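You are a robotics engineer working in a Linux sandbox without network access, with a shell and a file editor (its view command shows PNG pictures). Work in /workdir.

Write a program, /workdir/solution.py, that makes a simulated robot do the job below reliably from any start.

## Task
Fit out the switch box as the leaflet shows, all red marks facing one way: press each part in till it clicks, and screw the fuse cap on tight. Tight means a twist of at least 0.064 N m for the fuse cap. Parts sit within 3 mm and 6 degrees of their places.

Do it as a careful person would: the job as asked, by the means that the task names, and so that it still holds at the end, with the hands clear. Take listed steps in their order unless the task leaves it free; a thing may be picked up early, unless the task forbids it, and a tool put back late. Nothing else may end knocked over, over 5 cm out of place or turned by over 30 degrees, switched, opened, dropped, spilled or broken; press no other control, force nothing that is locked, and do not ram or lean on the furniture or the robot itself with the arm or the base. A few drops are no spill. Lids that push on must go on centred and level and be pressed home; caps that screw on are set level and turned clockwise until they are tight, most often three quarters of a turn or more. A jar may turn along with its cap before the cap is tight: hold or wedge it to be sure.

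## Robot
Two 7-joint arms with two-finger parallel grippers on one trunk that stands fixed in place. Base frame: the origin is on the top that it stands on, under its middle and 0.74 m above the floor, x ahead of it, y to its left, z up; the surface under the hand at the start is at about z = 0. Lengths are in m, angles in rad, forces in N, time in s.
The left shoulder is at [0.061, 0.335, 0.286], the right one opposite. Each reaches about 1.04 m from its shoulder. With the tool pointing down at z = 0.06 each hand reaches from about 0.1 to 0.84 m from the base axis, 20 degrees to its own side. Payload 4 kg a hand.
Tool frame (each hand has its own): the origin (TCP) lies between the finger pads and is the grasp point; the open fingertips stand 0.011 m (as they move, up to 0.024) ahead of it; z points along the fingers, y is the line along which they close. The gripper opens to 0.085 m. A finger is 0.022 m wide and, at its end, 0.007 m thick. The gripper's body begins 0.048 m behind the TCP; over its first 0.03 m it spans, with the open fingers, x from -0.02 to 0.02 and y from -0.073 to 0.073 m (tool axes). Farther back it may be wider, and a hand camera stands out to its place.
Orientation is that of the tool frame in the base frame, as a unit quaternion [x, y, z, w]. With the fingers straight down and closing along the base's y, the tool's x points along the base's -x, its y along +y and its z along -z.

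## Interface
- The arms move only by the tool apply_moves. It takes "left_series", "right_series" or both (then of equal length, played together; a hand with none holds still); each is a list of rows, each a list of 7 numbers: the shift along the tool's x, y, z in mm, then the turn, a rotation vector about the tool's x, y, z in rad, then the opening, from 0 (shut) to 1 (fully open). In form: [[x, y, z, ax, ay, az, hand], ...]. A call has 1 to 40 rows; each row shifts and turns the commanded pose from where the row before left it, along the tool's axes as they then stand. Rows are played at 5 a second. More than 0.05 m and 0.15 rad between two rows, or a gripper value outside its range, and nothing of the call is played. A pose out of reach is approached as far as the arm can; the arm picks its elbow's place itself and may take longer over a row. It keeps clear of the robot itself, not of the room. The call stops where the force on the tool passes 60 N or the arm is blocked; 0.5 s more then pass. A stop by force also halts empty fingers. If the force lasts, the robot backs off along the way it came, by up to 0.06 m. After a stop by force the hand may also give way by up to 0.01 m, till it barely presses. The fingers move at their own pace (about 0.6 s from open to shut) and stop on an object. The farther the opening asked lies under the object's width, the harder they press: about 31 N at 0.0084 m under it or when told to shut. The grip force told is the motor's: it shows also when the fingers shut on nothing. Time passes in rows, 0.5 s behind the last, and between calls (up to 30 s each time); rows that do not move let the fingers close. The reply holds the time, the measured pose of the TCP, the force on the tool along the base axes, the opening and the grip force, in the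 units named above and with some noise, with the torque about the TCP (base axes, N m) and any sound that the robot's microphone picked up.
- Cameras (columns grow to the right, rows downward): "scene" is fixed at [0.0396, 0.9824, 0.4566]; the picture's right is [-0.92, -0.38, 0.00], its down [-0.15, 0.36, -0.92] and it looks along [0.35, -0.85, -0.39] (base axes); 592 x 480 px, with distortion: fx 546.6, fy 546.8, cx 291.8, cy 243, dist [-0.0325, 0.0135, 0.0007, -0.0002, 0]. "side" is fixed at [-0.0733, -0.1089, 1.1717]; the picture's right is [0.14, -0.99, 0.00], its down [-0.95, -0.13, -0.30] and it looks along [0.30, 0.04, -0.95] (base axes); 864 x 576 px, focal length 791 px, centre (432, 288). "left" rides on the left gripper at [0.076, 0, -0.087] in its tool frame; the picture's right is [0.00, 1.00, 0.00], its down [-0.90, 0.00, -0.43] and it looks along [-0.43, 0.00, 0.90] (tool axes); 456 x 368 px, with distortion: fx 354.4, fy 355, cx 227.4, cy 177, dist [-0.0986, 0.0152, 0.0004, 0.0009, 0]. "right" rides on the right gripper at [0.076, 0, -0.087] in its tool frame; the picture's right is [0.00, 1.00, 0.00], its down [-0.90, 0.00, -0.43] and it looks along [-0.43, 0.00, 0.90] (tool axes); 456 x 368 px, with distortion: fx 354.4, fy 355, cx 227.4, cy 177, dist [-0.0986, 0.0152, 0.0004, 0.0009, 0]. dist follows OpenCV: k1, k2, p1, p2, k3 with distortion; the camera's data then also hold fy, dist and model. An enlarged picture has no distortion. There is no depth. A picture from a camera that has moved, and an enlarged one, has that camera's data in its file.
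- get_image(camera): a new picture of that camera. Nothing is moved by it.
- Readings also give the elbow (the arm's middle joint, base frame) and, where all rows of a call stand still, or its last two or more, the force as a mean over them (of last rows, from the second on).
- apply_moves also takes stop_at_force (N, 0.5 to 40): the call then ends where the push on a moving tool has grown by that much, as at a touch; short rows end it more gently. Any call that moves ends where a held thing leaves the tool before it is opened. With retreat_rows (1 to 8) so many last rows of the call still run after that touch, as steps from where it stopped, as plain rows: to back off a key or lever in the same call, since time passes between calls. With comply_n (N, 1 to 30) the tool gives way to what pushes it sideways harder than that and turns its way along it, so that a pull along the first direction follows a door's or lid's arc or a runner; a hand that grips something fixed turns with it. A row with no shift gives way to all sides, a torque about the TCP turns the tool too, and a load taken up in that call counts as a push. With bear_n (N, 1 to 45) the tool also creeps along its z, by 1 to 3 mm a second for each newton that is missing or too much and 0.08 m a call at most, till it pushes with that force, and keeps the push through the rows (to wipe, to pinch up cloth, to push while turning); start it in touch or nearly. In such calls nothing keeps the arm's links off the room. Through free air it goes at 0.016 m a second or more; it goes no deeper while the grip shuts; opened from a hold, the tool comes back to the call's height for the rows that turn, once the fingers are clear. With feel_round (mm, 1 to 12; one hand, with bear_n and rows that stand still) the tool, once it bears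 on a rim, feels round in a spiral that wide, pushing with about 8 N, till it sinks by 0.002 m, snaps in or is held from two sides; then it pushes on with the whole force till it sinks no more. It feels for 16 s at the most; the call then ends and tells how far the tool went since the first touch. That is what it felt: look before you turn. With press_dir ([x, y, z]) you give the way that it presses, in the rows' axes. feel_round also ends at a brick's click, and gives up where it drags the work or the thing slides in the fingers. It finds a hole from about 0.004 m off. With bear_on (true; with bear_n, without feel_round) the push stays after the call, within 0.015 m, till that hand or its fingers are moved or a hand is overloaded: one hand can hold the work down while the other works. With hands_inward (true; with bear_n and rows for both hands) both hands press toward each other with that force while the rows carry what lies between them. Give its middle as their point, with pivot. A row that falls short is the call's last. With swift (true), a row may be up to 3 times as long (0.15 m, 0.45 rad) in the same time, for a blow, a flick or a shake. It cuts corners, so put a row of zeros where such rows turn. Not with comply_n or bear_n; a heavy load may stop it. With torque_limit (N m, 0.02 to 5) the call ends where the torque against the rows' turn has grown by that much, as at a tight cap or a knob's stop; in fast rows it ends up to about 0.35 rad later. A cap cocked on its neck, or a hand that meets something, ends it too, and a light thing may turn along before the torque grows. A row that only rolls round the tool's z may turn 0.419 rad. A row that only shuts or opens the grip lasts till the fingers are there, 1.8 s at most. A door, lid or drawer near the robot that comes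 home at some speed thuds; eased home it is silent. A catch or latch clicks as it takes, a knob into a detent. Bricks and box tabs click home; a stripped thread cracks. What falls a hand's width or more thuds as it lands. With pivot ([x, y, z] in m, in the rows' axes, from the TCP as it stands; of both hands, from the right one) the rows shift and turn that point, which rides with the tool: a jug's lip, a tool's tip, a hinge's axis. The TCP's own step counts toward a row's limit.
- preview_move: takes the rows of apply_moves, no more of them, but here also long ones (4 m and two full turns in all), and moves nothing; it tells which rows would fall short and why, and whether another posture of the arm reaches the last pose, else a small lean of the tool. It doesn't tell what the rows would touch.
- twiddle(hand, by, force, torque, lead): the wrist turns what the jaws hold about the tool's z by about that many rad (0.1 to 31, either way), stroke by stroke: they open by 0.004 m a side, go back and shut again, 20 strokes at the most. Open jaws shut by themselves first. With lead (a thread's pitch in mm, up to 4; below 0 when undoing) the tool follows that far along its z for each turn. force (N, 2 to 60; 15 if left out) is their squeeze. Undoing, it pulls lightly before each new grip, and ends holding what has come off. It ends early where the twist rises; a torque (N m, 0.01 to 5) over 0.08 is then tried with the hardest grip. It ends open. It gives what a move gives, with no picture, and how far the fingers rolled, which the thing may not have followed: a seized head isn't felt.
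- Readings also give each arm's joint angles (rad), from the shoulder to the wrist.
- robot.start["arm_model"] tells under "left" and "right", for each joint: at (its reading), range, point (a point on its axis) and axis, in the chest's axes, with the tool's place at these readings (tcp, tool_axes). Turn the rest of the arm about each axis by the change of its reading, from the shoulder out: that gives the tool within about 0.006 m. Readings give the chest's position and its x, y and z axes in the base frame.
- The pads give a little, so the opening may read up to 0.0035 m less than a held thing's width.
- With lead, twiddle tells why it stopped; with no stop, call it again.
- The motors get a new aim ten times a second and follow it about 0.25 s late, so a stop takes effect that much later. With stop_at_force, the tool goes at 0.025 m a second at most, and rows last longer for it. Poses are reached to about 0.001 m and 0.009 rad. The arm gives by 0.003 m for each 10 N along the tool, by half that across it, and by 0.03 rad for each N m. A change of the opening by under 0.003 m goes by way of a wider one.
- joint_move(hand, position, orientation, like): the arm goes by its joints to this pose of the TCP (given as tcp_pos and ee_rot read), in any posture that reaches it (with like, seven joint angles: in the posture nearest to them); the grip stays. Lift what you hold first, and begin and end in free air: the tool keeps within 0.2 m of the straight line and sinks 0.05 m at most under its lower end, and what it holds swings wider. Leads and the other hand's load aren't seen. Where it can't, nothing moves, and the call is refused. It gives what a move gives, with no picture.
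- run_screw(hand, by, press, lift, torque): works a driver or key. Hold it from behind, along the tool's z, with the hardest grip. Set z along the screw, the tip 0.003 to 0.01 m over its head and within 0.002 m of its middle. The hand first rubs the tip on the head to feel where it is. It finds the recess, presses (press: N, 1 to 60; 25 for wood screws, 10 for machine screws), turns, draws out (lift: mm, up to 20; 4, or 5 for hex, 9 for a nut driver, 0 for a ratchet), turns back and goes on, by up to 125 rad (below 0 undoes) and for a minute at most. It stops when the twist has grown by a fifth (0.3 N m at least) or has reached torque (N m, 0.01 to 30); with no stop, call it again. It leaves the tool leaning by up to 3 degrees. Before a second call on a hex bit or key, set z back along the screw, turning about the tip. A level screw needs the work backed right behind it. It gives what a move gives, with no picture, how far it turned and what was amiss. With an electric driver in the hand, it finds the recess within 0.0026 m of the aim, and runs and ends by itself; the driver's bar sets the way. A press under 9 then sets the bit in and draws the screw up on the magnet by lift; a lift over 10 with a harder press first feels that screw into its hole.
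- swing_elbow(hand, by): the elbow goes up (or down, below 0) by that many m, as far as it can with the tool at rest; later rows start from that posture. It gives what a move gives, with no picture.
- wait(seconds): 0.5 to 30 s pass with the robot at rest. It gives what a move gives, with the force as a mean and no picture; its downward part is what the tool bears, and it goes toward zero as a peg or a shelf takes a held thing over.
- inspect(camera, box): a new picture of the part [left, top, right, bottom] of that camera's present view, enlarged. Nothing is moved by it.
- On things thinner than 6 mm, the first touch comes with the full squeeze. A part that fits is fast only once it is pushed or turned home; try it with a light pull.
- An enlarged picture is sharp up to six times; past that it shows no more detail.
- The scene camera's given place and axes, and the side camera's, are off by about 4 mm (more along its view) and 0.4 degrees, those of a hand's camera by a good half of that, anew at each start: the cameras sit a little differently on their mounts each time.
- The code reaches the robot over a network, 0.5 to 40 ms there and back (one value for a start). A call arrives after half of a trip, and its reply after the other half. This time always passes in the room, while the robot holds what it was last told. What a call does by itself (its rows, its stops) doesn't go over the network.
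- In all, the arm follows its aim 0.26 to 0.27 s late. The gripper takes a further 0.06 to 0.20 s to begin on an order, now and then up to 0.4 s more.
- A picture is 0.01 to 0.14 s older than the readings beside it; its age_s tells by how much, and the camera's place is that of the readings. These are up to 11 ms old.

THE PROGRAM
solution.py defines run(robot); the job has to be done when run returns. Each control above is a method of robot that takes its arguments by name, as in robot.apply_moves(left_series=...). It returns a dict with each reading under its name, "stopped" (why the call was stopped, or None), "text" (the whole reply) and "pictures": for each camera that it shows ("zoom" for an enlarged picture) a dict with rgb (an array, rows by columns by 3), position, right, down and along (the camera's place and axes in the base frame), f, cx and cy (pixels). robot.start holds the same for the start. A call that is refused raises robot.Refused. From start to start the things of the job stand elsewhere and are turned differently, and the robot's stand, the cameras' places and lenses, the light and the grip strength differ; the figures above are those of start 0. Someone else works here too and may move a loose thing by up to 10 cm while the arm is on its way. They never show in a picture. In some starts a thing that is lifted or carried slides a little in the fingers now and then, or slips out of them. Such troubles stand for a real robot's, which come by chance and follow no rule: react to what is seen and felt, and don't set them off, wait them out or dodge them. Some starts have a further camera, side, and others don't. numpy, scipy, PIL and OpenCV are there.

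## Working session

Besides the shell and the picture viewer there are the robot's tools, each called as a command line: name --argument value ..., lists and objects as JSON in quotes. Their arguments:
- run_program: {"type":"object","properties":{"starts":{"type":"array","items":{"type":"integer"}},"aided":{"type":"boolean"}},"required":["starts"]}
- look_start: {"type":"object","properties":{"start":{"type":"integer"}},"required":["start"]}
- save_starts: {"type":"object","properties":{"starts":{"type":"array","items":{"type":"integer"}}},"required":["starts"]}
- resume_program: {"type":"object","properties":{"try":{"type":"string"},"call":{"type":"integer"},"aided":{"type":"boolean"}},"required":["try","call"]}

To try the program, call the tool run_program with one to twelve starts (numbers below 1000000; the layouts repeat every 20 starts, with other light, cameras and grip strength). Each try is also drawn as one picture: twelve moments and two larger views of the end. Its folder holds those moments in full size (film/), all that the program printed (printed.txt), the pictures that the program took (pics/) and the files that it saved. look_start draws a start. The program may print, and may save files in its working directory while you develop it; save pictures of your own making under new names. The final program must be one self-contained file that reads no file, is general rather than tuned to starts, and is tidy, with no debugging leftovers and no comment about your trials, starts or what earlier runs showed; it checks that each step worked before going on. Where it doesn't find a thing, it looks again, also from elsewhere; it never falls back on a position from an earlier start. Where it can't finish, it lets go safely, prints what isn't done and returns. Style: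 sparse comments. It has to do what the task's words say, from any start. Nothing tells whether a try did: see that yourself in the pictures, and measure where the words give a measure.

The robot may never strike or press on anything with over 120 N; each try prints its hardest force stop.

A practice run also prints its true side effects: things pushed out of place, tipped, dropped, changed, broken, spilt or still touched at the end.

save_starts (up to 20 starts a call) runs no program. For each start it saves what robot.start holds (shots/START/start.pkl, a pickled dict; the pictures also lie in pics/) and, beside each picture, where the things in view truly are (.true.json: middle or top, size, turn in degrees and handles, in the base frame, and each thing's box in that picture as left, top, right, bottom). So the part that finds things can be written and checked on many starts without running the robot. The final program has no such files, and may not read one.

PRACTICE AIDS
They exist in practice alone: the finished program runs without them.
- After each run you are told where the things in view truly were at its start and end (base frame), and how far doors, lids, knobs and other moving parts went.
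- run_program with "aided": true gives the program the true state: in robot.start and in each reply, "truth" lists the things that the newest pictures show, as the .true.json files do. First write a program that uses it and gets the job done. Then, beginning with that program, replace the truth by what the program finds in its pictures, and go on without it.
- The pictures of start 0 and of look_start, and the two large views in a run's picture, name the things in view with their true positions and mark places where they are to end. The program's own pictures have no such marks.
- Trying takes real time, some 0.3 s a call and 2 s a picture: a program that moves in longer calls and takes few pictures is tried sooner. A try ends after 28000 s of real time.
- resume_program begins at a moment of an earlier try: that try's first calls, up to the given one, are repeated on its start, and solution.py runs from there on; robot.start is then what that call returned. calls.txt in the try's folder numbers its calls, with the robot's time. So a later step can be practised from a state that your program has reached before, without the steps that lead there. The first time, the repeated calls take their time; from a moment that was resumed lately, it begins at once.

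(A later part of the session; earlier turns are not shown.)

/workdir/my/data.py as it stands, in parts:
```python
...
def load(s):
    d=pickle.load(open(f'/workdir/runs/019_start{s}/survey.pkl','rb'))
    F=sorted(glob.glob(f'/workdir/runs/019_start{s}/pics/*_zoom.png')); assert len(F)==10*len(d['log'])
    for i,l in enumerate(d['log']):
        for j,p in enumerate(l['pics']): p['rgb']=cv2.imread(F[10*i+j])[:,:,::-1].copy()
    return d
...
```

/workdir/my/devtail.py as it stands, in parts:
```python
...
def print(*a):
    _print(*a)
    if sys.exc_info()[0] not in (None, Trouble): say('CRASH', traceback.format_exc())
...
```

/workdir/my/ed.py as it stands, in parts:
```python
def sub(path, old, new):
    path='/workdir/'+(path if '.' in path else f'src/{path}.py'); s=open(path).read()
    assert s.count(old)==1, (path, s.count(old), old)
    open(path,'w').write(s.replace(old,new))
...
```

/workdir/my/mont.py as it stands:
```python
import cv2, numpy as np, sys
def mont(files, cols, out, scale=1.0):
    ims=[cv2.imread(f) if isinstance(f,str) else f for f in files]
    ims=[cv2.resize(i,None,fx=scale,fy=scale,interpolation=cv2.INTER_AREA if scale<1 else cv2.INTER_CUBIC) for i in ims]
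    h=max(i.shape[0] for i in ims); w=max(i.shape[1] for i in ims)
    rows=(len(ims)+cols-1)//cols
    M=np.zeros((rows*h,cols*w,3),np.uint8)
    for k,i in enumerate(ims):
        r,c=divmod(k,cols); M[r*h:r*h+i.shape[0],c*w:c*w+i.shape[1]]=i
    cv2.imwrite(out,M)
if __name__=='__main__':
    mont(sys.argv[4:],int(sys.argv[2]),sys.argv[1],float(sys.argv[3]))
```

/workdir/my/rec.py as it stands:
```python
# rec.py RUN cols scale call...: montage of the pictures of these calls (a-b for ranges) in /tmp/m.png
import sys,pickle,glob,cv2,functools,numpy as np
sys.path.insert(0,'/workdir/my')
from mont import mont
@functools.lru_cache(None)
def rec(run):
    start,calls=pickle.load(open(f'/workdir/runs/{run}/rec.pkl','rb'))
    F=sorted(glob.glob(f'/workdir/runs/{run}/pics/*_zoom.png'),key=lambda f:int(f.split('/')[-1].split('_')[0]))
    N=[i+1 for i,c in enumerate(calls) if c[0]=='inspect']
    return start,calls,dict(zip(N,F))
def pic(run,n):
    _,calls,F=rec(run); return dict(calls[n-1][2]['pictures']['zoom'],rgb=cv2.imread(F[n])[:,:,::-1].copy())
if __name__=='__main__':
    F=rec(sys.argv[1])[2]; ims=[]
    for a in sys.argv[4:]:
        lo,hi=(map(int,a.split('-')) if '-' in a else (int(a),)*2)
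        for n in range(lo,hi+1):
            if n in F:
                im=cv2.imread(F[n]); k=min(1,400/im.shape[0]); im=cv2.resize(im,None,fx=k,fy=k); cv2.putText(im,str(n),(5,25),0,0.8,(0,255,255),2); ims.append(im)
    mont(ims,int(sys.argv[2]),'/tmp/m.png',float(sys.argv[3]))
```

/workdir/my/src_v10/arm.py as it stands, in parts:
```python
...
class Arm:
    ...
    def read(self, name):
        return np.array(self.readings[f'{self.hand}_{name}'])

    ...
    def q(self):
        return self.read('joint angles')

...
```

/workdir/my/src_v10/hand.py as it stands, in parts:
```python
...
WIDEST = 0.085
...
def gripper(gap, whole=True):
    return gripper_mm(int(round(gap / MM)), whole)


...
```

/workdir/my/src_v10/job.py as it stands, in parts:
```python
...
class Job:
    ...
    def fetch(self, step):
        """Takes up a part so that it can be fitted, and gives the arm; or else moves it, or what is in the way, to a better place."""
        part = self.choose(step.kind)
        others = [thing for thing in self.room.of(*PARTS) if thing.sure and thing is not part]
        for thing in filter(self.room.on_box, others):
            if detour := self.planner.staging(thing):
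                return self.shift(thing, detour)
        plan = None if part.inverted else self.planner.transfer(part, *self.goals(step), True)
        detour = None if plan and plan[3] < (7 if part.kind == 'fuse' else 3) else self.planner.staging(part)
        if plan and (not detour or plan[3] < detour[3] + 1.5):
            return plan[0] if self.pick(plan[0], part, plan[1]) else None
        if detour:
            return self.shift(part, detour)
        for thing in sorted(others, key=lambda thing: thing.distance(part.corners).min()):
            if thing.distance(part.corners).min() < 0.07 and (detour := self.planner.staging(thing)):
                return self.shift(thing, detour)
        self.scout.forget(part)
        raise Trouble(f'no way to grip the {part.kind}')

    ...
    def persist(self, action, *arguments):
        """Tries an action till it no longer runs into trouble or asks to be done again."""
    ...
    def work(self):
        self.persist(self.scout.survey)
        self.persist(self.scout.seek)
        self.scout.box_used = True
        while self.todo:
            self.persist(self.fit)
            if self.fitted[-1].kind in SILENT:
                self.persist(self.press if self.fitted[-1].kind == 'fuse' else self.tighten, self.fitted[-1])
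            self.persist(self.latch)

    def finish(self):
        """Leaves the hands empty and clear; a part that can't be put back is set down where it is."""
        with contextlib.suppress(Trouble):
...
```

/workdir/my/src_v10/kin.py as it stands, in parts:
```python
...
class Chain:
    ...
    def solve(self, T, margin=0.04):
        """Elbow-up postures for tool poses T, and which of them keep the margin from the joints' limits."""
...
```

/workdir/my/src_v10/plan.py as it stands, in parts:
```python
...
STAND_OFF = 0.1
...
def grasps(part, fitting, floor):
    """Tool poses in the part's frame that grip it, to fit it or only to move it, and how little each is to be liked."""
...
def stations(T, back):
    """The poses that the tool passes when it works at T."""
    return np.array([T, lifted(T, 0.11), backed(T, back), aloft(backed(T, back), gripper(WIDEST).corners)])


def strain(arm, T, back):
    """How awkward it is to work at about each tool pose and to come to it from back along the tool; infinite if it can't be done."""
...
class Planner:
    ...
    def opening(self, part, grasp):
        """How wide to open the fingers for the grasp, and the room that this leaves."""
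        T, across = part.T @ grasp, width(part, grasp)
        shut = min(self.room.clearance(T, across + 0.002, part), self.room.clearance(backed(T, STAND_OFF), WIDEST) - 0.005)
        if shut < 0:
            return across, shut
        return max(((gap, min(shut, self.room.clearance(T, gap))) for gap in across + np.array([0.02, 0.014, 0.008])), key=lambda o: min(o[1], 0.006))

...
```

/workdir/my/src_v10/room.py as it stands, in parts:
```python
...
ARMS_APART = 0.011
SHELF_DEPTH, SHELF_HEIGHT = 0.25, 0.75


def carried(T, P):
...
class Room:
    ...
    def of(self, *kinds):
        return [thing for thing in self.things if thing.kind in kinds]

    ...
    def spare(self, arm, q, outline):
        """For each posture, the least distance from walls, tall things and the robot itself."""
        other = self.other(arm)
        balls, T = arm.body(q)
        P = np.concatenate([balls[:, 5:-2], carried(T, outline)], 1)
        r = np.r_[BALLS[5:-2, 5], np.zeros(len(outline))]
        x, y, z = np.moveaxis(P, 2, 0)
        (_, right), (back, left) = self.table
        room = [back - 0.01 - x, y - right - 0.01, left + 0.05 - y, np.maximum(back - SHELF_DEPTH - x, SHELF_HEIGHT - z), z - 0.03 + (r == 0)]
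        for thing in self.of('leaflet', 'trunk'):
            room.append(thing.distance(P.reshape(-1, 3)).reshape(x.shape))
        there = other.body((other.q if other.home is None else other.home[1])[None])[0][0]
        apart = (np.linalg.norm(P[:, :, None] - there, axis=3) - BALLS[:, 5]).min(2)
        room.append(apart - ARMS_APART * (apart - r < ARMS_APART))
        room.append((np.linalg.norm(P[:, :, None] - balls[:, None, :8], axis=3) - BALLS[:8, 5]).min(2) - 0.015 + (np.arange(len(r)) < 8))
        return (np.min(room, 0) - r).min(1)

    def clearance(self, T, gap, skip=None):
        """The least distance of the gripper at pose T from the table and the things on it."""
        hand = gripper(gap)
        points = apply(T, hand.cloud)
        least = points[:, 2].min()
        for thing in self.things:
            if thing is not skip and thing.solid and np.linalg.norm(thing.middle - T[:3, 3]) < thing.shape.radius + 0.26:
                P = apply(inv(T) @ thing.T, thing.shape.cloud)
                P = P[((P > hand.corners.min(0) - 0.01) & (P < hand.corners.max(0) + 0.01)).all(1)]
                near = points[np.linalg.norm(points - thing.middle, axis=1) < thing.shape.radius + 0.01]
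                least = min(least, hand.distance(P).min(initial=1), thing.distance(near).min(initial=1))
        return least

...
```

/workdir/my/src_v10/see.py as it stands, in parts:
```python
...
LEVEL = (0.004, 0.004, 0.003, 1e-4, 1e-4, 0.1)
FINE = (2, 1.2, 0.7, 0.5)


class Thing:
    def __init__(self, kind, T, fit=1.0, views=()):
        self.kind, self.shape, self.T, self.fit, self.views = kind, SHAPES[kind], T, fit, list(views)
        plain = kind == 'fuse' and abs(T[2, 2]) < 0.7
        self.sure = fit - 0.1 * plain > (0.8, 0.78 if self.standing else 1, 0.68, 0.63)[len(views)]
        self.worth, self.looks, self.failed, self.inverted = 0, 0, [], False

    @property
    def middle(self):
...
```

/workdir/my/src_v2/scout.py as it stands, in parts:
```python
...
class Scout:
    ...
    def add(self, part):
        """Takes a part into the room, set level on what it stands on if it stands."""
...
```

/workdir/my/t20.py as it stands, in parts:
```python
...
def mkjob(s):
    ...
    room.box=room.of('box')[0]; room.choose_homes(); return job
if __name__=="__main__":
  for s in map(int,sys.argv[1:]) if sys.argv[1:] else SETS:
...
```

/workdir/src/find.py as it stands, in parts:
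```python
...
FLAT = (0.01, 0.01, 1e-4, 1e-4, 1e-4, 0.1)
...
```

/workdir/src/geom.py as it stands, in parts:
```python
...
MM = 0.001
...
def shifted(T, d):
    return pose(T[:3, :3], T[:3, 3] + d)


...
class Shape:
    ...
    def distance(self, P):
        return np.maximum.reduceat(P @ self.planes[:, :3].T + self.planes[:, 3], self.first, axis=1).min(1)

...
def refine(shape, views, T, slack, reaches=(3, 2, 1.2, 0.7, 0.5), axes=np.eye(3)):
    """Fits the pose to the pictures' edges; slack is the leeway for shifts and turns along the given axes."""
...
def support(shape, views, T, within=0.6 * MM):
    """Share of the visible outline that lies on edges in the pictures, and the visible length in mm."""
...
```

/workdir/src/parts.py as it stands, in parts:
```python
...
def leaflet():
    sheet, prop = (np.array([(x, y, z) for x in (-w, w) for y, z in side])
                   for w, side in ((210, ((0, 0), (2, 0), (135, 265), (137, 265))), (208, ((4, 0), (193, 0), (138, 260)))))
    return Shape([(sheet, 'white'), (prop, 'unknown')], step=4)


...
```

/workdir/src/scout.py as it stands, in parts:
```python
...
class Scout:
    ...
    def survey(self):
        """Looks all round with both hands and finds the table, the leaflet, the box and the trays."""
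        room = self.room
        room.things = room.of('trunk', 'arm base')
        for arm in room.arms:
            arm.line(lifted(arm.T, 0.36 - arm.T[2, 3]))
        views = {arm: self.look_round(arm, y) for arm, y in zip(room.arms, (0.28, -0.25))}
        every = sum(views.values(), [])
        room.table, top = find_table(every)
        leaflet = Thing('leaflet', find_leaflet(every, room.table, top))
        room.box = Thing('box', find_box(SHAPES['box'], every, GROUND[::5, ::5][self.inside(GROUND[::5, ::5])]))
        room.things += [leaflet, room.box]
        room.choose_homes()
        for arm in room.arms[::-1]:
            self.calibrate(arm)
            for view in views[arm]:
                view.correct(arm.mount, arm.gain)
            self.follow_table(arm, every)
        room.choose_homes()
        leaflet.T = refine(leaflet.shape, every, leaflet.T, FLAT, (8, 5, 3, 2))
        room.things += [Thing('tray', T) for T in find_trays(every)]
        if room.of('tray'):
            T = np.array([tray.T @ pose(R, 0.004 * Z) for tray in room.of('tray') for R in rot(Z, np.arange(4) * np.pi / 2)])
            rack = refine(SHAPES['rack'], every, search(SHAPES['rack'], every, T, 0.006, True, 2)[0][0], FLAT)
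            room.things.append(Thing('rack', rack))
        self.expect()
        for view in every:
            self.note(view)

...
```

```bash
cd /workdir/my; export OMP_NUM_THREADS=1 OPENBLAS_NUM_THREADS=1; cat data.py | head -40; python3 - <<'E'
import pickle,json,glob,numpy as np
BIG=pickle.load(open('big.pkl','rb'))
for s in BIG:
    t,f=BIG[s]; L=[T for k,T in f if k=='leaflet'][0]
    tr=None
    for j in glob.glob(f'/workdir/shots/{s%20}/pics/*.true.json'):
        d=json.load(open(j)); d=d if isinstance(d,list) else d.get('things',d)
        for x in d:
            if isinstance(x,dict) and 'leaf' in x.get('name',''): tr=x
    print(s,(t*1000).round().ravel(),(L[:2,3]*1000).round(),tr and {k:v for k,v in tr.items() if k in('centre','size')})
E
```

```text
from dev import *
SETS=[20,21,22,23,25,27,31,33,35,37,38,39]
def load(s):
    d=pickle.load(open(f'/workdir/runs/019_start{s}/survey.pkl','rb'))
    F=sorted(glob.glob(f'/workdir/runs/019_start{s}/pics/*_zoom.png')); assert len(F)==10*len(d['log'])
    for i,l in enumerate(d['log']):
        for j,p in enumerate(l['pics']): p['rgb']=cv2.imread(F[10*i+j])[:,:,::-1].copy()
    return d
def K(p): return np.array([[p['f'],0,p['cx']-0.5],[0,p['f'],p['cy']-0.5],[0,0,1]])
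def R(p): return np.c_[p['right'],p['down'],p['along']]
KIND={'cartridge fuse':'fuse','switch box':'box','pilot lamp module':'pilot lamp','narrow switch module':'narrow switch','three-pin socket module':'three-pin socket','fan regulator module':'fan regulator','fuse holder module':'fuse holder','two-pin socket module':'two-pin socket','wide switch module':'wide switch','trim frame':'frame','regulator knob':'knob','fuse cap':'fuse cap','three-pin adaptor':'adaptor','plug-in night lamp':'night lamp'}
def things(s):
    out=[]
    for t in truth(s%20):
        if t['name'] in KIND:
            T=ptruth(t)
            if t['name']=='switch box': T=T@pose(p=[0,-0.008,0])
            out.append((KIND[t['name']],T,t))
    return out
def hires(l,k=3):
    p=l['pics'][0]; h,w=p['rgb'].shape[:2]
    q=dict(p,f=p['f']*k,cx=p['cx']*k,cy=p['cy']*k); im=cv2.resize(p['rgb'],None,fx=k,fy=k,interpolation=cv2.INTER_CUBIC)
    for t in l['pics'][1:]:
        H=K(q)@R(q).T@R(t)@np.linalg.inv(K(t))
        m=cv2.warpPerspective(np.ones(t['rgb'].shape[:2],np.uint8),H,im.shape[1::-1],flags=cv2.INTER_NEAREST)
        m=cv2.erode(m,np.ones((5,5),np.uint8))>0
        im[m]=cv2.warpPerspective(t['rgb'],H,im.shape[1::-1],flags=cv2.INTER_CUBIC)[m]
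    q['rgb']=im; return q
def views(s,d=None,hand=None):
    d=d or load(s); M=pickle.load(open('/workdir/my/mounts.pkl','rb'))[s]
    return [View(hires(l),M[l['hand']]) for l in d['log'] if hand in (None,l['hand'])]
20 [ -56. -652.  740.  620.] [534. -19.] None
21 [ -56. -544.  748.  728.] [546.  84.] None
22 [ -96. -644.  688.  620.] [487.  -3.] {'centre': [0.579, -0.004, 0.133], 'size': [0.42, 0.193, 0.265]}
23 [ -52. -596.  744.  672.] [537.  33.] None
25 [ -52. -596.  744.  672.] [535.  35.] None
27 [ -60. -496.  748.  784.] [542. 138.] None
31 [ -52. -696.  744.  576.] [539. -60.] None
33 [ -48. -592.  744.  672.] [537.  35.] None
35 [ -52. -640.  740.  620.] [536. -14.] None
37 [ -48. -592.  732.  668.] [531.  36.] None
38 [-104. -840.  696.  432.] [ 491. -218.] None
39 [ -48. -592.  744.  672.] [544.  37.] None
```

```bash
cd /workdir/my; export OMP_NUM_THREADS=1 OPENBLAS_NUM_THREADS=1; cat ed.py; python3 - <<'E'
from ed import *
sub('scout', """        leaflet.T = refine(leaflet.shape, every, leaflet.T, FLAT, (8, 5, 3, 2))
""", """        fits = [refine(leaflet.shape, every, shifted(leaflet.T, -x * MM * X), FLAT, (4, 3, 2)) for x in range(0, 25, 5)]
        leaflet.T = max(fits, key=lambda T: support(leaflet.shape, every, T, 0.002))
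""")
sub('room', """        for thing in self.of('leaflet', 'trunk'):
            room.append(thing.distance(P.reshape(-1, 3)).reshape(x.shape))
""", """        for thing in self.of('leaflet', 'trunk'):
            room.append(thing.distance(P.reshape(-1, 3)).reshape(x.shape) - LEAFLET_MARGIN * (thing.kind == 'leaflet'))
""")
sub('room', """SHELF_DEPTH, SHELF_HEIGHT = 0.25, 0.75
""", """SHELF_DEPTH, SHELF_HEIGHT = 0.25, 0.75
LEAFLET_MARGIN = 0.008
""")
E
cat > t96.py <<'E'
import t20,sys,room
from t20 import *
for s in BIG:
    t,f=BIG[s]
    for k,T in f:
        if k=='leaflet': T[0,3]=t[1,0]-0.213 if s not in (22,37) else 0.4825 if s==22 else 0.531
room.LEAFLET_MARGIN=float(sys.argv[1]); sys.argv=sys.argv[:1]
exec(open('t20.py').read().split('if __name__=="__main__":')[1].replace('\n  ','\n'))
E
(timeout 550 python3 t96.py 0 > /tmp/a.txt 2>&1 &  timeout 550 python3 t96.py 0.008 > /tmp/b.txt 2>&1; wait); wc -l /tmp/a.txt /tmp/b.txt; diff /tmp/a.txt /tmp/b.txt
```

```text
def sub(path, old, new):
    path='/workdir/'+(path if '.' in path else f'src/{path}.py'); s=open(path).read()
    assert s.count(old)==1, (path, s.count(old), old)
    open(path,'w').write(s.replace(old,new))
def between(path, a, b, new):
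    path='/workdir/'+(path if '.' in path else f'src/{path}.py'); s=open(path).read(); i=s.index(a); j=s.index(b,i) if b else len(s)
    open(path,'w').write(s[:i]+new+s[j:])
  60 /tmp/a.txt
  59 /tmp/b.txt
 119 total
32c32
< 13 4 s homes [[0.22, 0.53], [0.29, -0.45]] 
---
> 13 3 s homes [[0.22, 0.53], [0.29, -0.45]] 
37,40c37,38
< 15 11 s homes [[0.29, 0.45], [0.26, -0.5]] 
<     narrow switch [0.56 0.24] STAGE l c6.1 lean120 tilt36 [ 0.18 -0.1 ]
<     narrow switch [ 0.16 -0.1 ] STAGE l c4.0 lean75 tilt15 [0.36 0.25]
<     narrow switch: l c0.4 lean0 tilt20
---
> 15 7 s homes [[0.29, 0.45], [0.26, -0.5]] 
>     narrow switch: NOWAY [0.563 0.238 0.012]
44c42
< 17 3 s homes [[0.24, 0.52], [0.29, -0.45]] 
---
> 17 4 s homes [[0.24, 0.52], [0.29, -0.45]] 
46c44,45
<     night lamp: r c3.6 lean45 tilt45
---
>     night lamp [ 0.35 -0.44] STAGE r c3.5 lean45 tilt45 [0.22 0.02]
>     night lamp: r c0.1 lean0 tilt0
```

```bash
cd /workdir/my; export OMP_NUM_THREADS=1 OPENBLAS_NUM_THREADS=1; cat /tmp/a.txt; grep -nE "narrow|TROUBLE|PUT|plan" ../runs/037_start115/log.txt | cut -c1-150 | head -60
```

```text
0 3 s homes [[0.27, 0.48], [0.24, -0.52]] 
    stroke right 2.0 xdir 110 q6 0.96
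    night lamp: l c2.3 lean45 tilt2
1 3 s homes [[0.2, 0.55], [0.31, -0.41]] 
    narrow switch: l c2.2 lean16 tilt16
    stroke right 2.0 xdir 114 q6 0.99
    night lamp: r c0.7 lean0 tilt38
2 5 s homes [[0.24, 0.52], [0.26, -0.5]] 
    narrow switch [0.04 0.24] STAGE r c2.1 lean16 tilt16 [0.14 0.06]
    narrow switch: r c0.1 lean0 tilt0
    stroke right 2.0 xdir 111 q6 1.02
3 2 s homes [[0.24, 0.52], [0.29, -0.45]] 
    stroke right 2.0 xdir 111 q6 0.97
    adaptor: r c0.4 lean0 tilt9
    night lamp: l c0.6 lean0 tilt12
5 14 s homes [[0.22, 0.53], [0.3, -0.43]] 
    stroke right 2.0 xdir 110 q6 0.95
    adaptor [ 0.17 -0.38] STAGE r c3.7 lean120 tilt30 [0.24 0.08]
    adaptor [0.22 0.06] STAGE l c3.5 lean60 tilt30 [ 0.16 -0.02]
    adaptor: l c0.1 lean0 tilt0
    night lamp [ 0.26 -0.08] STAGE r c4.3 lean60 tilt30 [0.14 0.04]
    night lamp: r c0.1 lean0 tilt0
7 4 s homes [[0.13, 0.58], [0.32, -0.36]] 
    narrow switch [0.11 0.51] STAGE l c1.9 lean16 tilt16 [0.22 0.06]
    narrow switch: l c0.1 lean0 tilt0
    stroke right 2.0 xdir 114 q6 1.00
11 5 s homes [[0.3, 0.43], [0.2, -0.55]] 
    fan regulator: l c1.9 lean16 tilt16
    narrow switch [0.13 0.42] STAGE l c2.9 lean45 tilt45 [0.42 0.18]
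    narrow switch: l c0.1 lean0 tilt0
    stroke right 2.0 xdir 104 q6 1.00
13 4 s homes [[0.22, 0.53], [0.29, -0.45]] 
    narrow switch [0.14 0.43] STAGE l c2.0 lean30 tilt30 [ 0.16 -0.04]
    narrow switch: l c0.2 lean0 tilt0
    stroke right 2.0 xdir 108 q6 0.97
    adaptor: r c1.0 lean8 tilt18
15 11 s homes [[0.29, 0.45], [0.26, -0.5]] 
    narrow switch [0.56 0.24] STAGE l c6.1 lean120 tilt36 [ 0.18 -0.1 ]
    narrow switch [ 0.16 -0.1 ] STAGE l c4.0 lean75 tilt15 [0.36 0.25]
    narrow switch: l c0.4 lean0 tilt20
    two-pin socket [0.18 0.41] STAGE l c2.1 lean30 tilt30 [0.38 0.24]
    two-pin socket: l c0.1 lean0 tilt0
    stroke right 2.0 xdir 98 q6 0.95
17 3 s homes [[0.24, 0.52], [0.29, -0.45]] 
    stroke right 2.0 xdir 110 q6 0.98
    night lamp: r c3.6 lean45 tilt45
18 15 s homes [[0.32, 0.33], [0.05, -0.59]] 
    narrow switch [0.21 0.28] STAGE r c3.4 lean45 tilt39 [0.26 0.04]
    narrow switch: l c0.4 lean0 tilt0
    two-pin socket [0.13 0.01] STAGE l c0.4 lean0 tilt0 [0.28 0.04]
    two-pin socket: l c0.1 lean0 tilt0
    fuse: r c2.3 lean30 tilt30
    fuse cap [ 0.2  -0.63] STAGE r c0.2 lean0 tilt0 [ 0.4  -0.14]
    fuse cap: l c0.3 lean0 tilt0
    stroke left 1.9 xdir 65 q6 -2.51
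    adaptor: r c1.5 lean8 tilt3
19 4 s homes [[0.24, 0.52], [0.29, -0.45]] 
    narrow switch: l c2.0 lean16 tilt16
    fuse cap: r c2.4 lean8 tilt8
    stroke right 2.0 xdir 113 q6 1.02
34:  67  145.3 see narrow switch mid [562.5 236.7  12.1] yaw -6.5 tilt 84.1 fit 0.93 v1 
38:  71  155.2 see narrow switch mid [563.2 237.5  12.3] yaw 4.9 tilt 82.8 fit 0.67 v1 
39:  71  155.2 see narrow switch mid [562.7 237.3  12. ] yaw 1.0 tilt 84.2 fit 0.73 v2 SURE
40:  71  155.2 examined narrow switch -> [0.1 0.4 0.2] [-0.4  0.   0.8]
71:  96  235.0 see narrow switch mid [370.1  79.1  17. ] yaw 65.6 tilt 0.0 fit 0.63 v1 
73:  98  245.2 see narrow switch mid [370.4  79.2  17. ] yaw 65.2 tilt 0.0 fit 0.92 v1 SURE
74:  98  245.2 examined narrow switch -> [ 0.2 -0.2 -0. ] [-0.  -0.  -0.3]
108: 149  339.4 see narrow switch mid [202.2 415.1  11.9] yaw 107.6 tilt 84.1 fit 0.45 v1 
110: 151  345.2 see narrow switch mid [201.8 415.2  11.9] yaw 108.0 tilt 84.9 fit 0.35 v1 
111: 151  345.2 see narrow switch mid [202.1 414.9  10.6] yaw 108.1 tilt 85.4 fit 0.41 v2 
112: 151  345.2 examined narrow switch -> GONE
129: 177  386.7 see narrow switch mid [556.4 321.7  26.7] yaw -121.3 tilt 97.5 fit 0.71 v1 
132: 180  392.9 see narrow switch mid [370.8  79.5  17. ] yaw 65.0 tilt 0.0 fit 0.87 v1 SURE
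133: 180  392.9 examined narrow switch -> [ 0.4 -0.2  0. ] [ 0.  -0.  -0.2]
137: 185  400.5 seek ['pilot lamp', 'narrow switch', 'fuse holder', 'wide switch', 'frame', 'fuse', 'fuse cap', 'adaptor', 'night lamp'] 16 parts
174: 219  462.4 see narrow switch mid [562.7 237.3  12. ] yaw 1.0 tilt 84.1 fit 0.60 v3 
175: 219  462.4 examined narrow switch -> [-37.4 -25.   22.6] [-144.3   48.7  -11.9]
177: 222  473.2 see narrow switch mid [559.9 336.5  15.9] yaw -97.2 tilt 107.6 fit 0.71 v1 
178: 222  473.2 see narrow switch mid [561.2 329.8  13.1] yaw 13.2 tilt 99.7 fit 0.69 v2 SURE
179: 222  473.2 examined narrow switch -> [10.8  8.1  6.8] [  -1.9  -12.5 -169.5]
182: 224  473.2 plan direct left cost 0.1 lean 0 goal [282.9 -25.9  23.9]
198: 246  506.8 == narrow switch
224: 284  590.6 plan direct left cost 0.1 lean 0 goal [307.6 -24.1  23.9]
225: 286  596.8 see narrow switch mid [370.6  79.4  17. ] yaw 65.1 tilt 0.0 fit 0.90 v1 SURE
226: 286  596.8 examined narrow switch -> [-0.1  0.1 -0. ] [-0.   0.   0.1]
241: 308  625.0 done narrow switch (-37.5, 42, 24) clicks 2
246: 312  629.2 plan direct left cost 0.1 lean 0 goal [345.2 -22.2  23.9]
262: 333  661.6 plan direct left cost 0.1 lean 0 goal [394.5 -18.7  24. ]
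278: 355  694.6 plan direct left cost 0.3 lean 0 goal [ 287.4 -109.2   24.1]
296: 379  729.8 == narrow switch
297: 379  729.8 plan direct None
298: 379  729.8 plan STAGE left cost 4.7 lean 90 goal [364.1 244.1   7.4]
299: 384  737.2 see narrow switch mid [568.6 328.1  17.3] yaw -48.6 tilt 82.8 fit 0.78 v1 
300: 384  737.2 see narrow switch mid [561.3 330.5  13.5] yaw 179.6 tilt 100.2 fit 0.69 v3 SURE
301: 384  737.2 examined narrow switch -> [ 0.6 -1.   0.2] [   0.7   -1.7 -177.6]
303: 386  741.2 == narrow switch
304: 386  741.2 plan direct None
305: 386  741.2 plan STAGE left cost 4.8 lean 90 goal [364.1 244.1   7.4]
306: 389  743.2 see narrow switch mid [566.  330.2  13.3] yaw 14.2 tilt 79.7 fit 0.86 v1 
307: 389  743.2 see narrow switch mid [565.  330.9  12.2] yaw 15.0 tilt 81.9 fit 0.83 v3 SURE
308: 389  743.2 examined narrow switch -> [6.  0.4 4.7] [  1.5 -18.3  -0. ]
310: 391  747.4 == narrow switch
311: 391  747.4 plan direct None
312: 391  747.4 plan STAGE left cost 4.0 lean 75 goal [384.1  84.1   3.4]
313: 394  749.6 see narrow switch mid [563.9 330.9  12.1] yaw 9.6 tilt 85.6 fit 0.92 v1 
314: 394  749.6 see narrow switch mid [563.3 330.7  11. ] yaw 3.9 tilt 85.5 fit 0.92 v3 SURE
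315: 394  749.6 examined narrow switch -> [-0.2 -0.2 -1.8] [-0.6  3.6 -1.5]
317: 399  757.2 TROUBLE the fingers did not get round the narrow switch
318: 400  758.7 == narrow switch
319: 400  758.7 plan direct None
320: 400  758.7 plan STAGE left cost 5.2 lean 75 goal [384.1  84.1   3.4]
321: 404  761.7 see narrow switch mid [564.  330.8  12.3] yaw 15.6 tilt 85.9 fit 0.92 v1 
322: 404  761.7 see narrow switch mid [563.1 330.7  10.6] yaw 9.2 tilt 85.3 fit 0.92 v3 SURE
323: 404  761.7 examined narrow switch -> [ 0.5  0.1 -0.3] [ 0.3 -0.2  0.4]
325: 409  769.2 TROUBLE the fingers did not get round the narrow switch
326: 410  770.3 == narrow switch
327: 410  770.3 plan direct None
328: 410  770.3 plan STAGE left cost 6.1 lean 75 goal [384.1  84.1   3.4]
329: 414  773.2 see narrow switch mid [564.3 330.7  12.2] yaw 13.7 tilt 84.9 fit 0.94 v1 
330: 414  773.2 see narrow switch mid [562.8 330.5  10. ] yaw 5.2 tilt 85.5 fit 0.93 v3 SURE
```

look_start --start 15

```text
t: 0.0
left_tcp_pos: [0.4414, 0.1293, 0.3355]
left_ee_rot: [0.0, 1.0, 0.0, 0.0]
left_contact_force: [-0.1, -0.4, -0.1]
left_ft_torque: [0.01, -0.02, 0.03]
left_finger_gap: 0.0852
left_grasp_force: 0.1
left_joint angles: [0.113, 0.335, -0.529, 1.408, 0.168, 1.442, 2.501]
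left_elbow: [0.1917, 0.3194, 0.6854]
right_tcp_pos: [0.4304, -0.1619, 0.3339]
right_ee_rot: [0.0, 1.0, 0.0, 0.0]
right_contact_force: [1.3, 0.3, -0.4]
right_ft_torque: [-0.03, 0.0, 0.02]
right_finger_gap: 0.0853
right_grasp_force: 0.0
right_joint angles: [-0.138, 0.319, -0.778, 1.485, 0.225, 1.428, 2.496]
right_elbow: [0.185, -0.3568, 0.6887]
chest position: [-0.0, 0.0, 0.2859]
chest axes: [[1.0, 0.0004, 0.0], [-0.0004, 1.0, 0.0], [0.0, 0.0, 1.0]]
pictures: runs/038_start15/pics/000_scene.png, runs/038_start15/pics/000_right.png, runs/038_start15/pics/000_left.png, runs/038_start15/pics/000_side.png
```

```bash
cd /workdir/my; ls ../runs/037_start115/film | head -20; python3 - <<'E'
import cv2,glob,numpy as np
F=sorted(glob.glob('/workdir/runs/037_start115/film/*'))
a=[cv2.imread('/workdir/runs/038_start15/pics/000_side.png'),cv2.imread('/workdir/runs/038_start15/pics/000_scene.png')]
a=[cv2.resize(x,(int(x.shape[1]*576/x.shape[0]),576)) for x in a]
cv2.imwrite('/tmp/m.png',np.hstack(a))
E
```

```text
00_0s.png
01_34s.png
02_87s.png
03_133s.png
04_172s.png
05_225s.png
06_317s.png
07_397s.png
08_500s.png
09_622s.png
10_857s.png
11_957s.png
```

View /tmp/m.png

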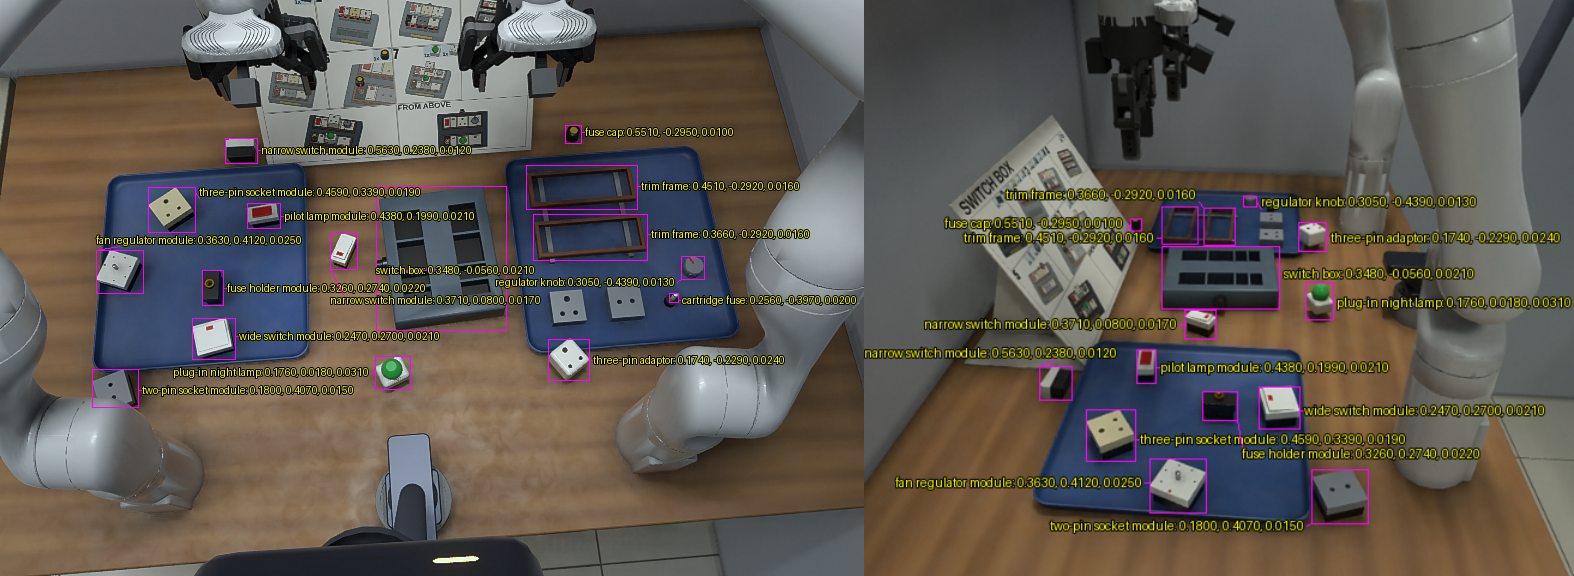

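```bash
cd /workdir/my; export OMP_NUM_THREADS=1 OPENBLAS_NUM_THREADS=1; cat > t97.py <<'E'
import t20,sys,room as RM
from t20 import *
np.set_printoptions(precision=3,suppress=True,linewidth=200)
RM.LEAFLET_MARGIN=0
s=35; t,f=BIG[s]
for k,T in f:
    if k=='leaflet': T[0,3]=0.531; T[1,3]=-0.015; print(T)
job=mkjob(s); room=job.room; pl=job.planner
part=[p for p in room.of('narrow switch') if not p.upright][0]; print(part.T)
G,dis=grasps(part,False,0)
rows=[]
for arm in room.arms:
    c=dis+strain(arm,part.T@G,STAND_OFF)
    for i in np.argsort(c):
        if not np.isfinite(c[i]): break
        gap,sp=pl.opening(part,G[i])
        if sp<0.0006: continue
        T=part.T@G[i]; q,v=arm.chain.solve(stations(T,STAND_OFF))
        a,b=room.spare(arm,q[:1],gripper(gap).cloud)[0],room.spare(arm,q[2:],gripper(WIDEST).cloud)
        rows.append((c[i],arm.hand,np.degrees(np.arccos(-G[i][2,2])),T[:3,2],T[:3,0],gap,sp,a,b))
seen=set()
for r in sorted(rows,key=lambda r:r[0]):
    key=(r[1],tuple(r[3].round(1)),tuple(r[4].round(1)))
    if key in seen: continue
    seen.add(key); print('%.1f %s lean %.0f z %s x %s gap %.3f room %.4f spare %.3f %s'%r)
E
python3 t97.py; cat ../src/hand.py
```

```text
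[[ 0.021  1.    -0.     0.531]
 [-1.     0.021 -0.    -0.015]
 [-0.     0.     1.    -0.   ]
 [ 0.     0.     0.     1.   ]]
[[ 0.104  0.035  0.994  0.546]
 [-0.004  0.999 -0.035  0.239]
 [-0.995  0.     0.105  0.01 ]
 [ 0.     0.     0.     1.   ]]
3.9 right lean 120 z [ 0.587 -0.021 -0.809] x [ 0.809 -0.028  0.588] gap 0.053 room 0.0012 spare 0.002 [0.057 0.048]
3.9 right lean 120 z [ 0.587 -0.021 -0.809] x [-0.809  0.028 -0.588] gap 0.053 room 0.0012 spare 0.002 [0.057 0.048]
4.1 left lean 120 z [ 0.587 -0.021 -0.809] x [ 0.809 -0.028  0.588] gap 0.053 room 0.0012 spare 0.002 [0.033 0.04 ]
4.3 right lean 135 z [ 0.777 -0.027 -0.629] x [ 0.629 -0.022  0.777] gap 0.053 room 0.0017 spare 0.003 [0.08 0.07]
5.1 left lean 105 z [ 0.358 -0.013 -0.934] x [ 0.933 -0.033  0.358] gap 0.053 room 0.0011 spare 0.001 [0.063 0.066]
5.1 right lean 150 z [ 0.913 -0.032 -0.407] x [ 0.406 -0.014  0.914] gap 0.053 room 0.0018 spare 0.002 [0.039 0.04 ]
5.1 right lean 105 z [ 0.358 -0.013 -0.934] x [ 0.933 -0.033  0.358] gap 0.053 room 0.0011 spare 0.001 [0.063 0.066]
5.1 left lean 105 z [ 0.358 -0.013 -0.934] x [-0.933  0.033 -0.358] gap 0.053 room 0.0011 spare 0.001 [0.063 0.066]
5.2 right lean 105 z [ 0.358 -0.013 -0.934] x [-0.933  0.033 -0.358] gap 0.053 room 0.0011 spare 0.001 [0.063 0.066]
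5.2 right lean 135 z [ 0.777 -0.027 -0.629] x [-0.629  0.022 -0.777] gap 0.053 room 0.0029 spare 0.004 [0.08  0.067]
from find import *

DOWN = np.diag([-1.0, 1, -1])
WIDEST = 0.085


def tip(gap):
    """How far the fingertips stand ahead of the TCP."""
    return np.sqrt(0.05715 ** 2 - (gap / 2 - 0.0049) ** 2) - 0.0325


@functools.lru_cache(None)
def gripper_mm(gap, whole):
    g, t = gap / 2, tip(gap * MM) / MM
    link = ((g + 2, t - 37.5), (g + 15, t - 32), (g + 32, t - 46), (61 + g / 4, -62), (61 + g / 4, -88), (10, -88), (10, -50))
    finger = [block(22, 6.5, t - 37.5, t, (0, g + 3.25)), block(14, 7, t - 37.5, t - 6.5, (0, g + 10)),
              np.array([(x, y, z) for x in (-18, 18) for y, z in link])]
    body = [block(42, 84, -105, -48), lathe((39, -140), (39, -100), n=12), lathe((48, -250), (48, -140), n=12),
            block(24, 34, -125, -83, (-45, 0)), block(66, 28, -122, -83, (66, 0)), block(44, 86, -170, -136, (56, 0))]
    shape = Shape([(s, 'black') for s in finger + [s * [1, -1, 1] for s in finger] + body * whole], step=10)
    rims = np.array([(x, side * (g + y), t) for x in (-11, -5.5, 0, 5.5, 11) for y in (0, 6.5) for side in (-1, 1)])
    shape.cloud = np.r_[rims * MM, shape.corners, shape.cloud]
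    return shape


def gripper(gap, whole=True):
    return gripper_mm(int(round(gap / MM)), whole)


def width(part, grasp):
    """The width of the part where the fingers close on it."""
    x, y, _ = apply(inv(grasp), np.r_[part.shape.corners, part.shape.cloud]).T
    return np.ptp(y[(np.abs(x) < 0.012) & (np.abs(y) < 0.035)])
```

```bash
cd /workdir/my; export OMP_NUM_THREADS=1 OPENBLAS_NUM_THREADS=1; python3 - <<'E'
from ed import *
sub('room', """.reshape(x.shape) - LEAFLET_MARGIN * (thing.kind == 'leaflet'))""", """.reshape(x.shape) - thing.margin)""")
sub('room', """LEAFLET_MARGIN = 0.008
""", "")
sub('room', """                least = min(least, hand.distance(P).min(initial=1), thing.distance(near).min(initial=1))
""", """                least = min(least, np.r_[hand.distance(P), thing.distance(near), 1].min() - thing.margin)
""")
sub('see', """        self.worth, self.looks, self.failed, self.inverted = 0, 0, [], False
""", """        self.worth, self.looks, self.failed, self.inverted = 0, 0, [], False
        self.margin = MARGINS.get(kind, 0)
""")
sub('see', """FINE = (2, 1.2, 0.7, 0.5)
""", """FINE = (2, 1.2, 0.7, 0.5)
# Extra room that the hands leave round things whose place is only roughly known.
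MARGINS = {'leaflet': 0.008}
""")
sub('job', """        for thing in sorted(others, key=lambda thing: thing.distance(part.corners).min()):
""", """        for leaflet in self.room.of('leaflet'):
            if leaflet.distance(part.corners).min() < 0.1 and leaflet.margin > -0.005:
                leaflet.margin -= 0.005
                return None
        for thing in sorted(others, key=lambda thing: thing.distance(part.corners).min()):
""")
sub('job', """            self.persist(self.latch)
""", """            self.persist(self.latch)
            for thing in self.room.things:
                thing.margin = MARGINS.get(thing.kind, 0)
""")
E
grep -nE "see |visit|examined" ../runs/037_start115/log.txt | sed -n 8,75p | cut -c1-120
```

```text
9:  39  105.4 visit left [348.2 -57.2  20.9] 0.3
12:  42  119.4 visit right [ 257.1 -396.4   19.7] 0.25
13:  43  119.4 see fuse mid [ 257.4 -398.2   19.9] yaw -89.6 tilt 0.0 fit 0.74 v1 
14:  43  119.4 examined fuse -> [1.8 0.3 0.1] [-0.  0.  0.]
15:  45  119.4 see knob mid [ 305.5 -440.1   12.3] yaw -64.6 tilt 0.0 fit 0.89 v1 SURE
16:  46  119.4 see fuse cap mid [ 312.9 -499.3   12.7] yaw -2.2 tilt 104.0 fit 0.30 v1 
17:  47  119.4 see knob mid [ 298.  -482.3   11.6] yaw -129.6 tilt 112.1 fit 0.29 v1 
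18:  48  129.4 visit right [ 257.4 -398.2   19.9] 0.25
19:  49  129.4 see fuse mid [ 256.7 -397.8   19.9] yaw -89.4 tilt 0.0 fit 0.88 v1 SURE
20:  49  129.4 examined fuse -> [-0.4 -0.6  0. ] [ 0.  -0.   0.2]
21:  51  129.4 see knob mid [ 299.3 -472.9   19.5] yaw -17.2 tilt 130.5 fit 0.21 v1 
22:  52  133.4 visit right [ 366.4 -292.8   15.9] 0.3
23:  53  133.4 see frame mid [ 366.1 -292.1   16. ] yaw -89.6 tilt 0.0 fit 0.84 v1 SURE
24:  53  133.4 examined frame -> [-0.6 -0.3  0.1] [-0.  0.  0.]
25:  55  135.4 visit right [ 451.4 -292.2   15.9] 0.3
26:  56  135.4 see frame mid [ 451.4 -292.    16. ] yaw -89.6 tilt 0.0 fit 0.82 v1 SURE
27:  56  135.4 examined frame -> [-0.2 -0.   0.1] [-0.  0.  0.]
28:  58  135.4 see fuse cap mid [ 551.9 -295.2   10. ] yaw 23.3 tilt 0.0 fit 0.87 v1 SURE
29:  60  142.0 visit left [180. 412.   0.] 0.34
30:  62  142.0 see two-pin socket mid [179.3 407.1  15. ] yaw 18.1 tilt 0.0 fit 0.95 v1 SURE
31:  63  145.3 visit left [468. 344.   0.] 0.34
32:  65  145.3 see three-pin socket mid [458.9 339.3  19. ] yaw -56.1 tilt 0.0 fit 0.93 v1 SURE
33:  66  145.3 see pilot lamp mid [437.7 199.5  20.5] yaw 5.9 tilt 0.0 fit 0.84 v1 SURE
34:  67  145.3 see narrow switch mid [562.5 236.7  12.1] yaw -6.5 tilt 84.1 fit 0.93 v1 
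35:  68  145.3 see fuse holder mid [326.  274.6  22. ] yaw 89.2 tilt 0.0 fit 0.63 v1 
36:  69  145.3 see wide switch mid [256.7 277.   25. ] yaw -79.7 tilt 11.5 fit 0.47 v1 
37:  70  155.2 visit left [562.5 236.7  12.1] 0.25
38:  71  155.2 see narrow switch mid [563.2 237.5  12.3] yaw 4.9 tilt 82.8 fit 0.67 v1 
39:  71  155.2 see narrow switch mid [562.7 237.3  12. ] yaw 1.0 tilt 84.2 fit 0.73 v2 SURE
40:  71  155.2 examined narrow switch -> [0.1 0.4 0.2] [-0.4  0.   0.8]
41:  73  155.2 see fuse holder mid [534.8 246.1   4.5] yaw 19.8 tilt 66.6 fit 0.40 v1 
42:  74  163.4 visit left [326.  274.6  22. ] 0.25
43:  75  163.4 see fuse holder mid [325.6 273.7  22. ] yaw 89.1 tilt 0.0 fit 0.65 v1 
44:  75  163.4 see fuse holder mid [325.6 273.9  21.9] yaw 89.1 tilt 0.0 fit 0.57 v2 
45:  75  163.4 examined fuse holder -> [-0.7  0.4 -0.1] [ 0.  -0.  -0.1]
46:  77  172.2 visit left [325.6 273.9  21.9] 0.25
47:  78  172.2 see fuse holder mid [326.  273.7  22. ] yaw 89.1 tilt 0.0 fit 0.66 v1 
48:  78  172.2 see fuse holder mid [325.7 273.8  22. ] yaw 89.0 tilt 0.0 fit 0.59 v3 
49:  78  172.2 examined fuse holder -> [-0.1 -0.1  0. ] [ 0.   0.  -0.1]
50:  80  172.2 see fan regulator mid [240.9 268.8  24.5] yaw -78.4 tilt 0.0 fit 0.62 v1 
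51:  81  186.0 visit left [240.9 268.8  24.5] 0.25
52:  82  186.0 see fan regulator mid [240.8 268.9  24.5] yaw -78.5 tilt 0.0 fit 0.54 v1 
53:  82  186.0 see fan regulator mid [240.9 268.8  24.5] yaw -78.5 tilt 0.0 fit 0.61 v2 
54:  82  186.0 examined fan regulator -> [-0. -0. -0.] [ 0. -0. -0.]
55:  84  193.7 visit left [240.9 268.8  24.5] 0.25
56:  85  193.7 see fan regulator mid [241.9 268.9  24.5] yaw -78.3 tilt 0.0 fit 0.68 v1 
57:  85  193.7 see fan regulator mid [240.9 268.8  24.5] yaw -78.4 tilt 0.0 fit 0.62 v3 
58:  85  193.7 examined fan regulator -> [0.1 0.  0. ] [ 0.  -0.   0.1]
59:  87  211.5 visit left [240.9 268.8  24.5] 0.25
60:  88  211.5 see fan regulator mid [240.3 268.5  24.5] yaw -78.5 tilt 0.0 fit 0.61 v1 
61:  88  211.5 see fan regulator mid [240.9 268.7  24.5] yaw -78.4 tilt 0.0 fit 0.61 v3 
62:  88  211.5 examined fan regulator -> [ 0.1 -0.  -0. ] [-0.   0.  -0.1]
63:  90  221.0 visit left [240.9 268.7  24.5] 0.25
64:  91  221.0 see fan regulator mid [242.1 269.   24.5] yaw -78.4 tilt 0.0 fit 0.71 v1 
65:  91  221.0 see fan regulator mid [242.1 268.9  24.5] yaw -78.4 tilt 0.0 fit 0.68 v3 SURE
66:  91  221.0 examined fan regulator -> [0.  1.3 0. ] [ 0. -0.  0.]
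67:  93  235.0 visit left [325.7 273.8  22. ] 0.25
68:  94  235.0 see fuse holder mid [325.7 273.8  22. ] yaw 89.2 tilt 0.0 fit 0.66 v1 
69:  94  235.0 see fuse holder mid [325.7 273.7  22. ] yaw 89.1 tilt 0.0 fit 0.65 v3 SURE
70:  94  235.0 examined fuse holder -> [-0.  0.  0.] [-0.  -0.   0.1]
71:  96  235.0 see narrow switch mid [370.1  79.1  17. ] yaw 65.6 tilt 0.0 fit 0.63 v1 
72:  97  245.2 visit left [370.1  79.1  17. ] 0.25
73:  98  245.2 see narrow switch mid [370.4  79.2  17. ] yaw 65.2 tilt 0.0 fit 0.92 v1 SURE
74:  98  245.2 examined narrow switch -> [ 0.2 -0.2 -0. ] [-0.  -0.  -0.3]
75: 100  250.4 visit left [256.7 277.   25. ] 0.25
76: 101  250.4 see pilot lamp mid [276.6 273.9  20.5] yaw 11.7 tilt 0.0 fit 0.21 v1 
77: 101  250.4 see wide switch mid [254.6 275.9  25.7] yaw -167.5 tilt 9.4 fit 0.34 v2 
78: 101  250.4 examined wide switch -> GONE
```

```bash
cd /workdir/my; export OMP_NUM_THREADS=1 OPENBLAS_NUM_THREADS=1; python3 rec.py 037_start115 4 0.6 64 68 69 75 78 80 82 85; timeout 500 python3 snap.py 037_start115 63 74 81 | tail -5
```

```text
037_start115 63 at 63
037_start115 74 at 74
037_start115 81 at 81
037_start115 stopped: done
```

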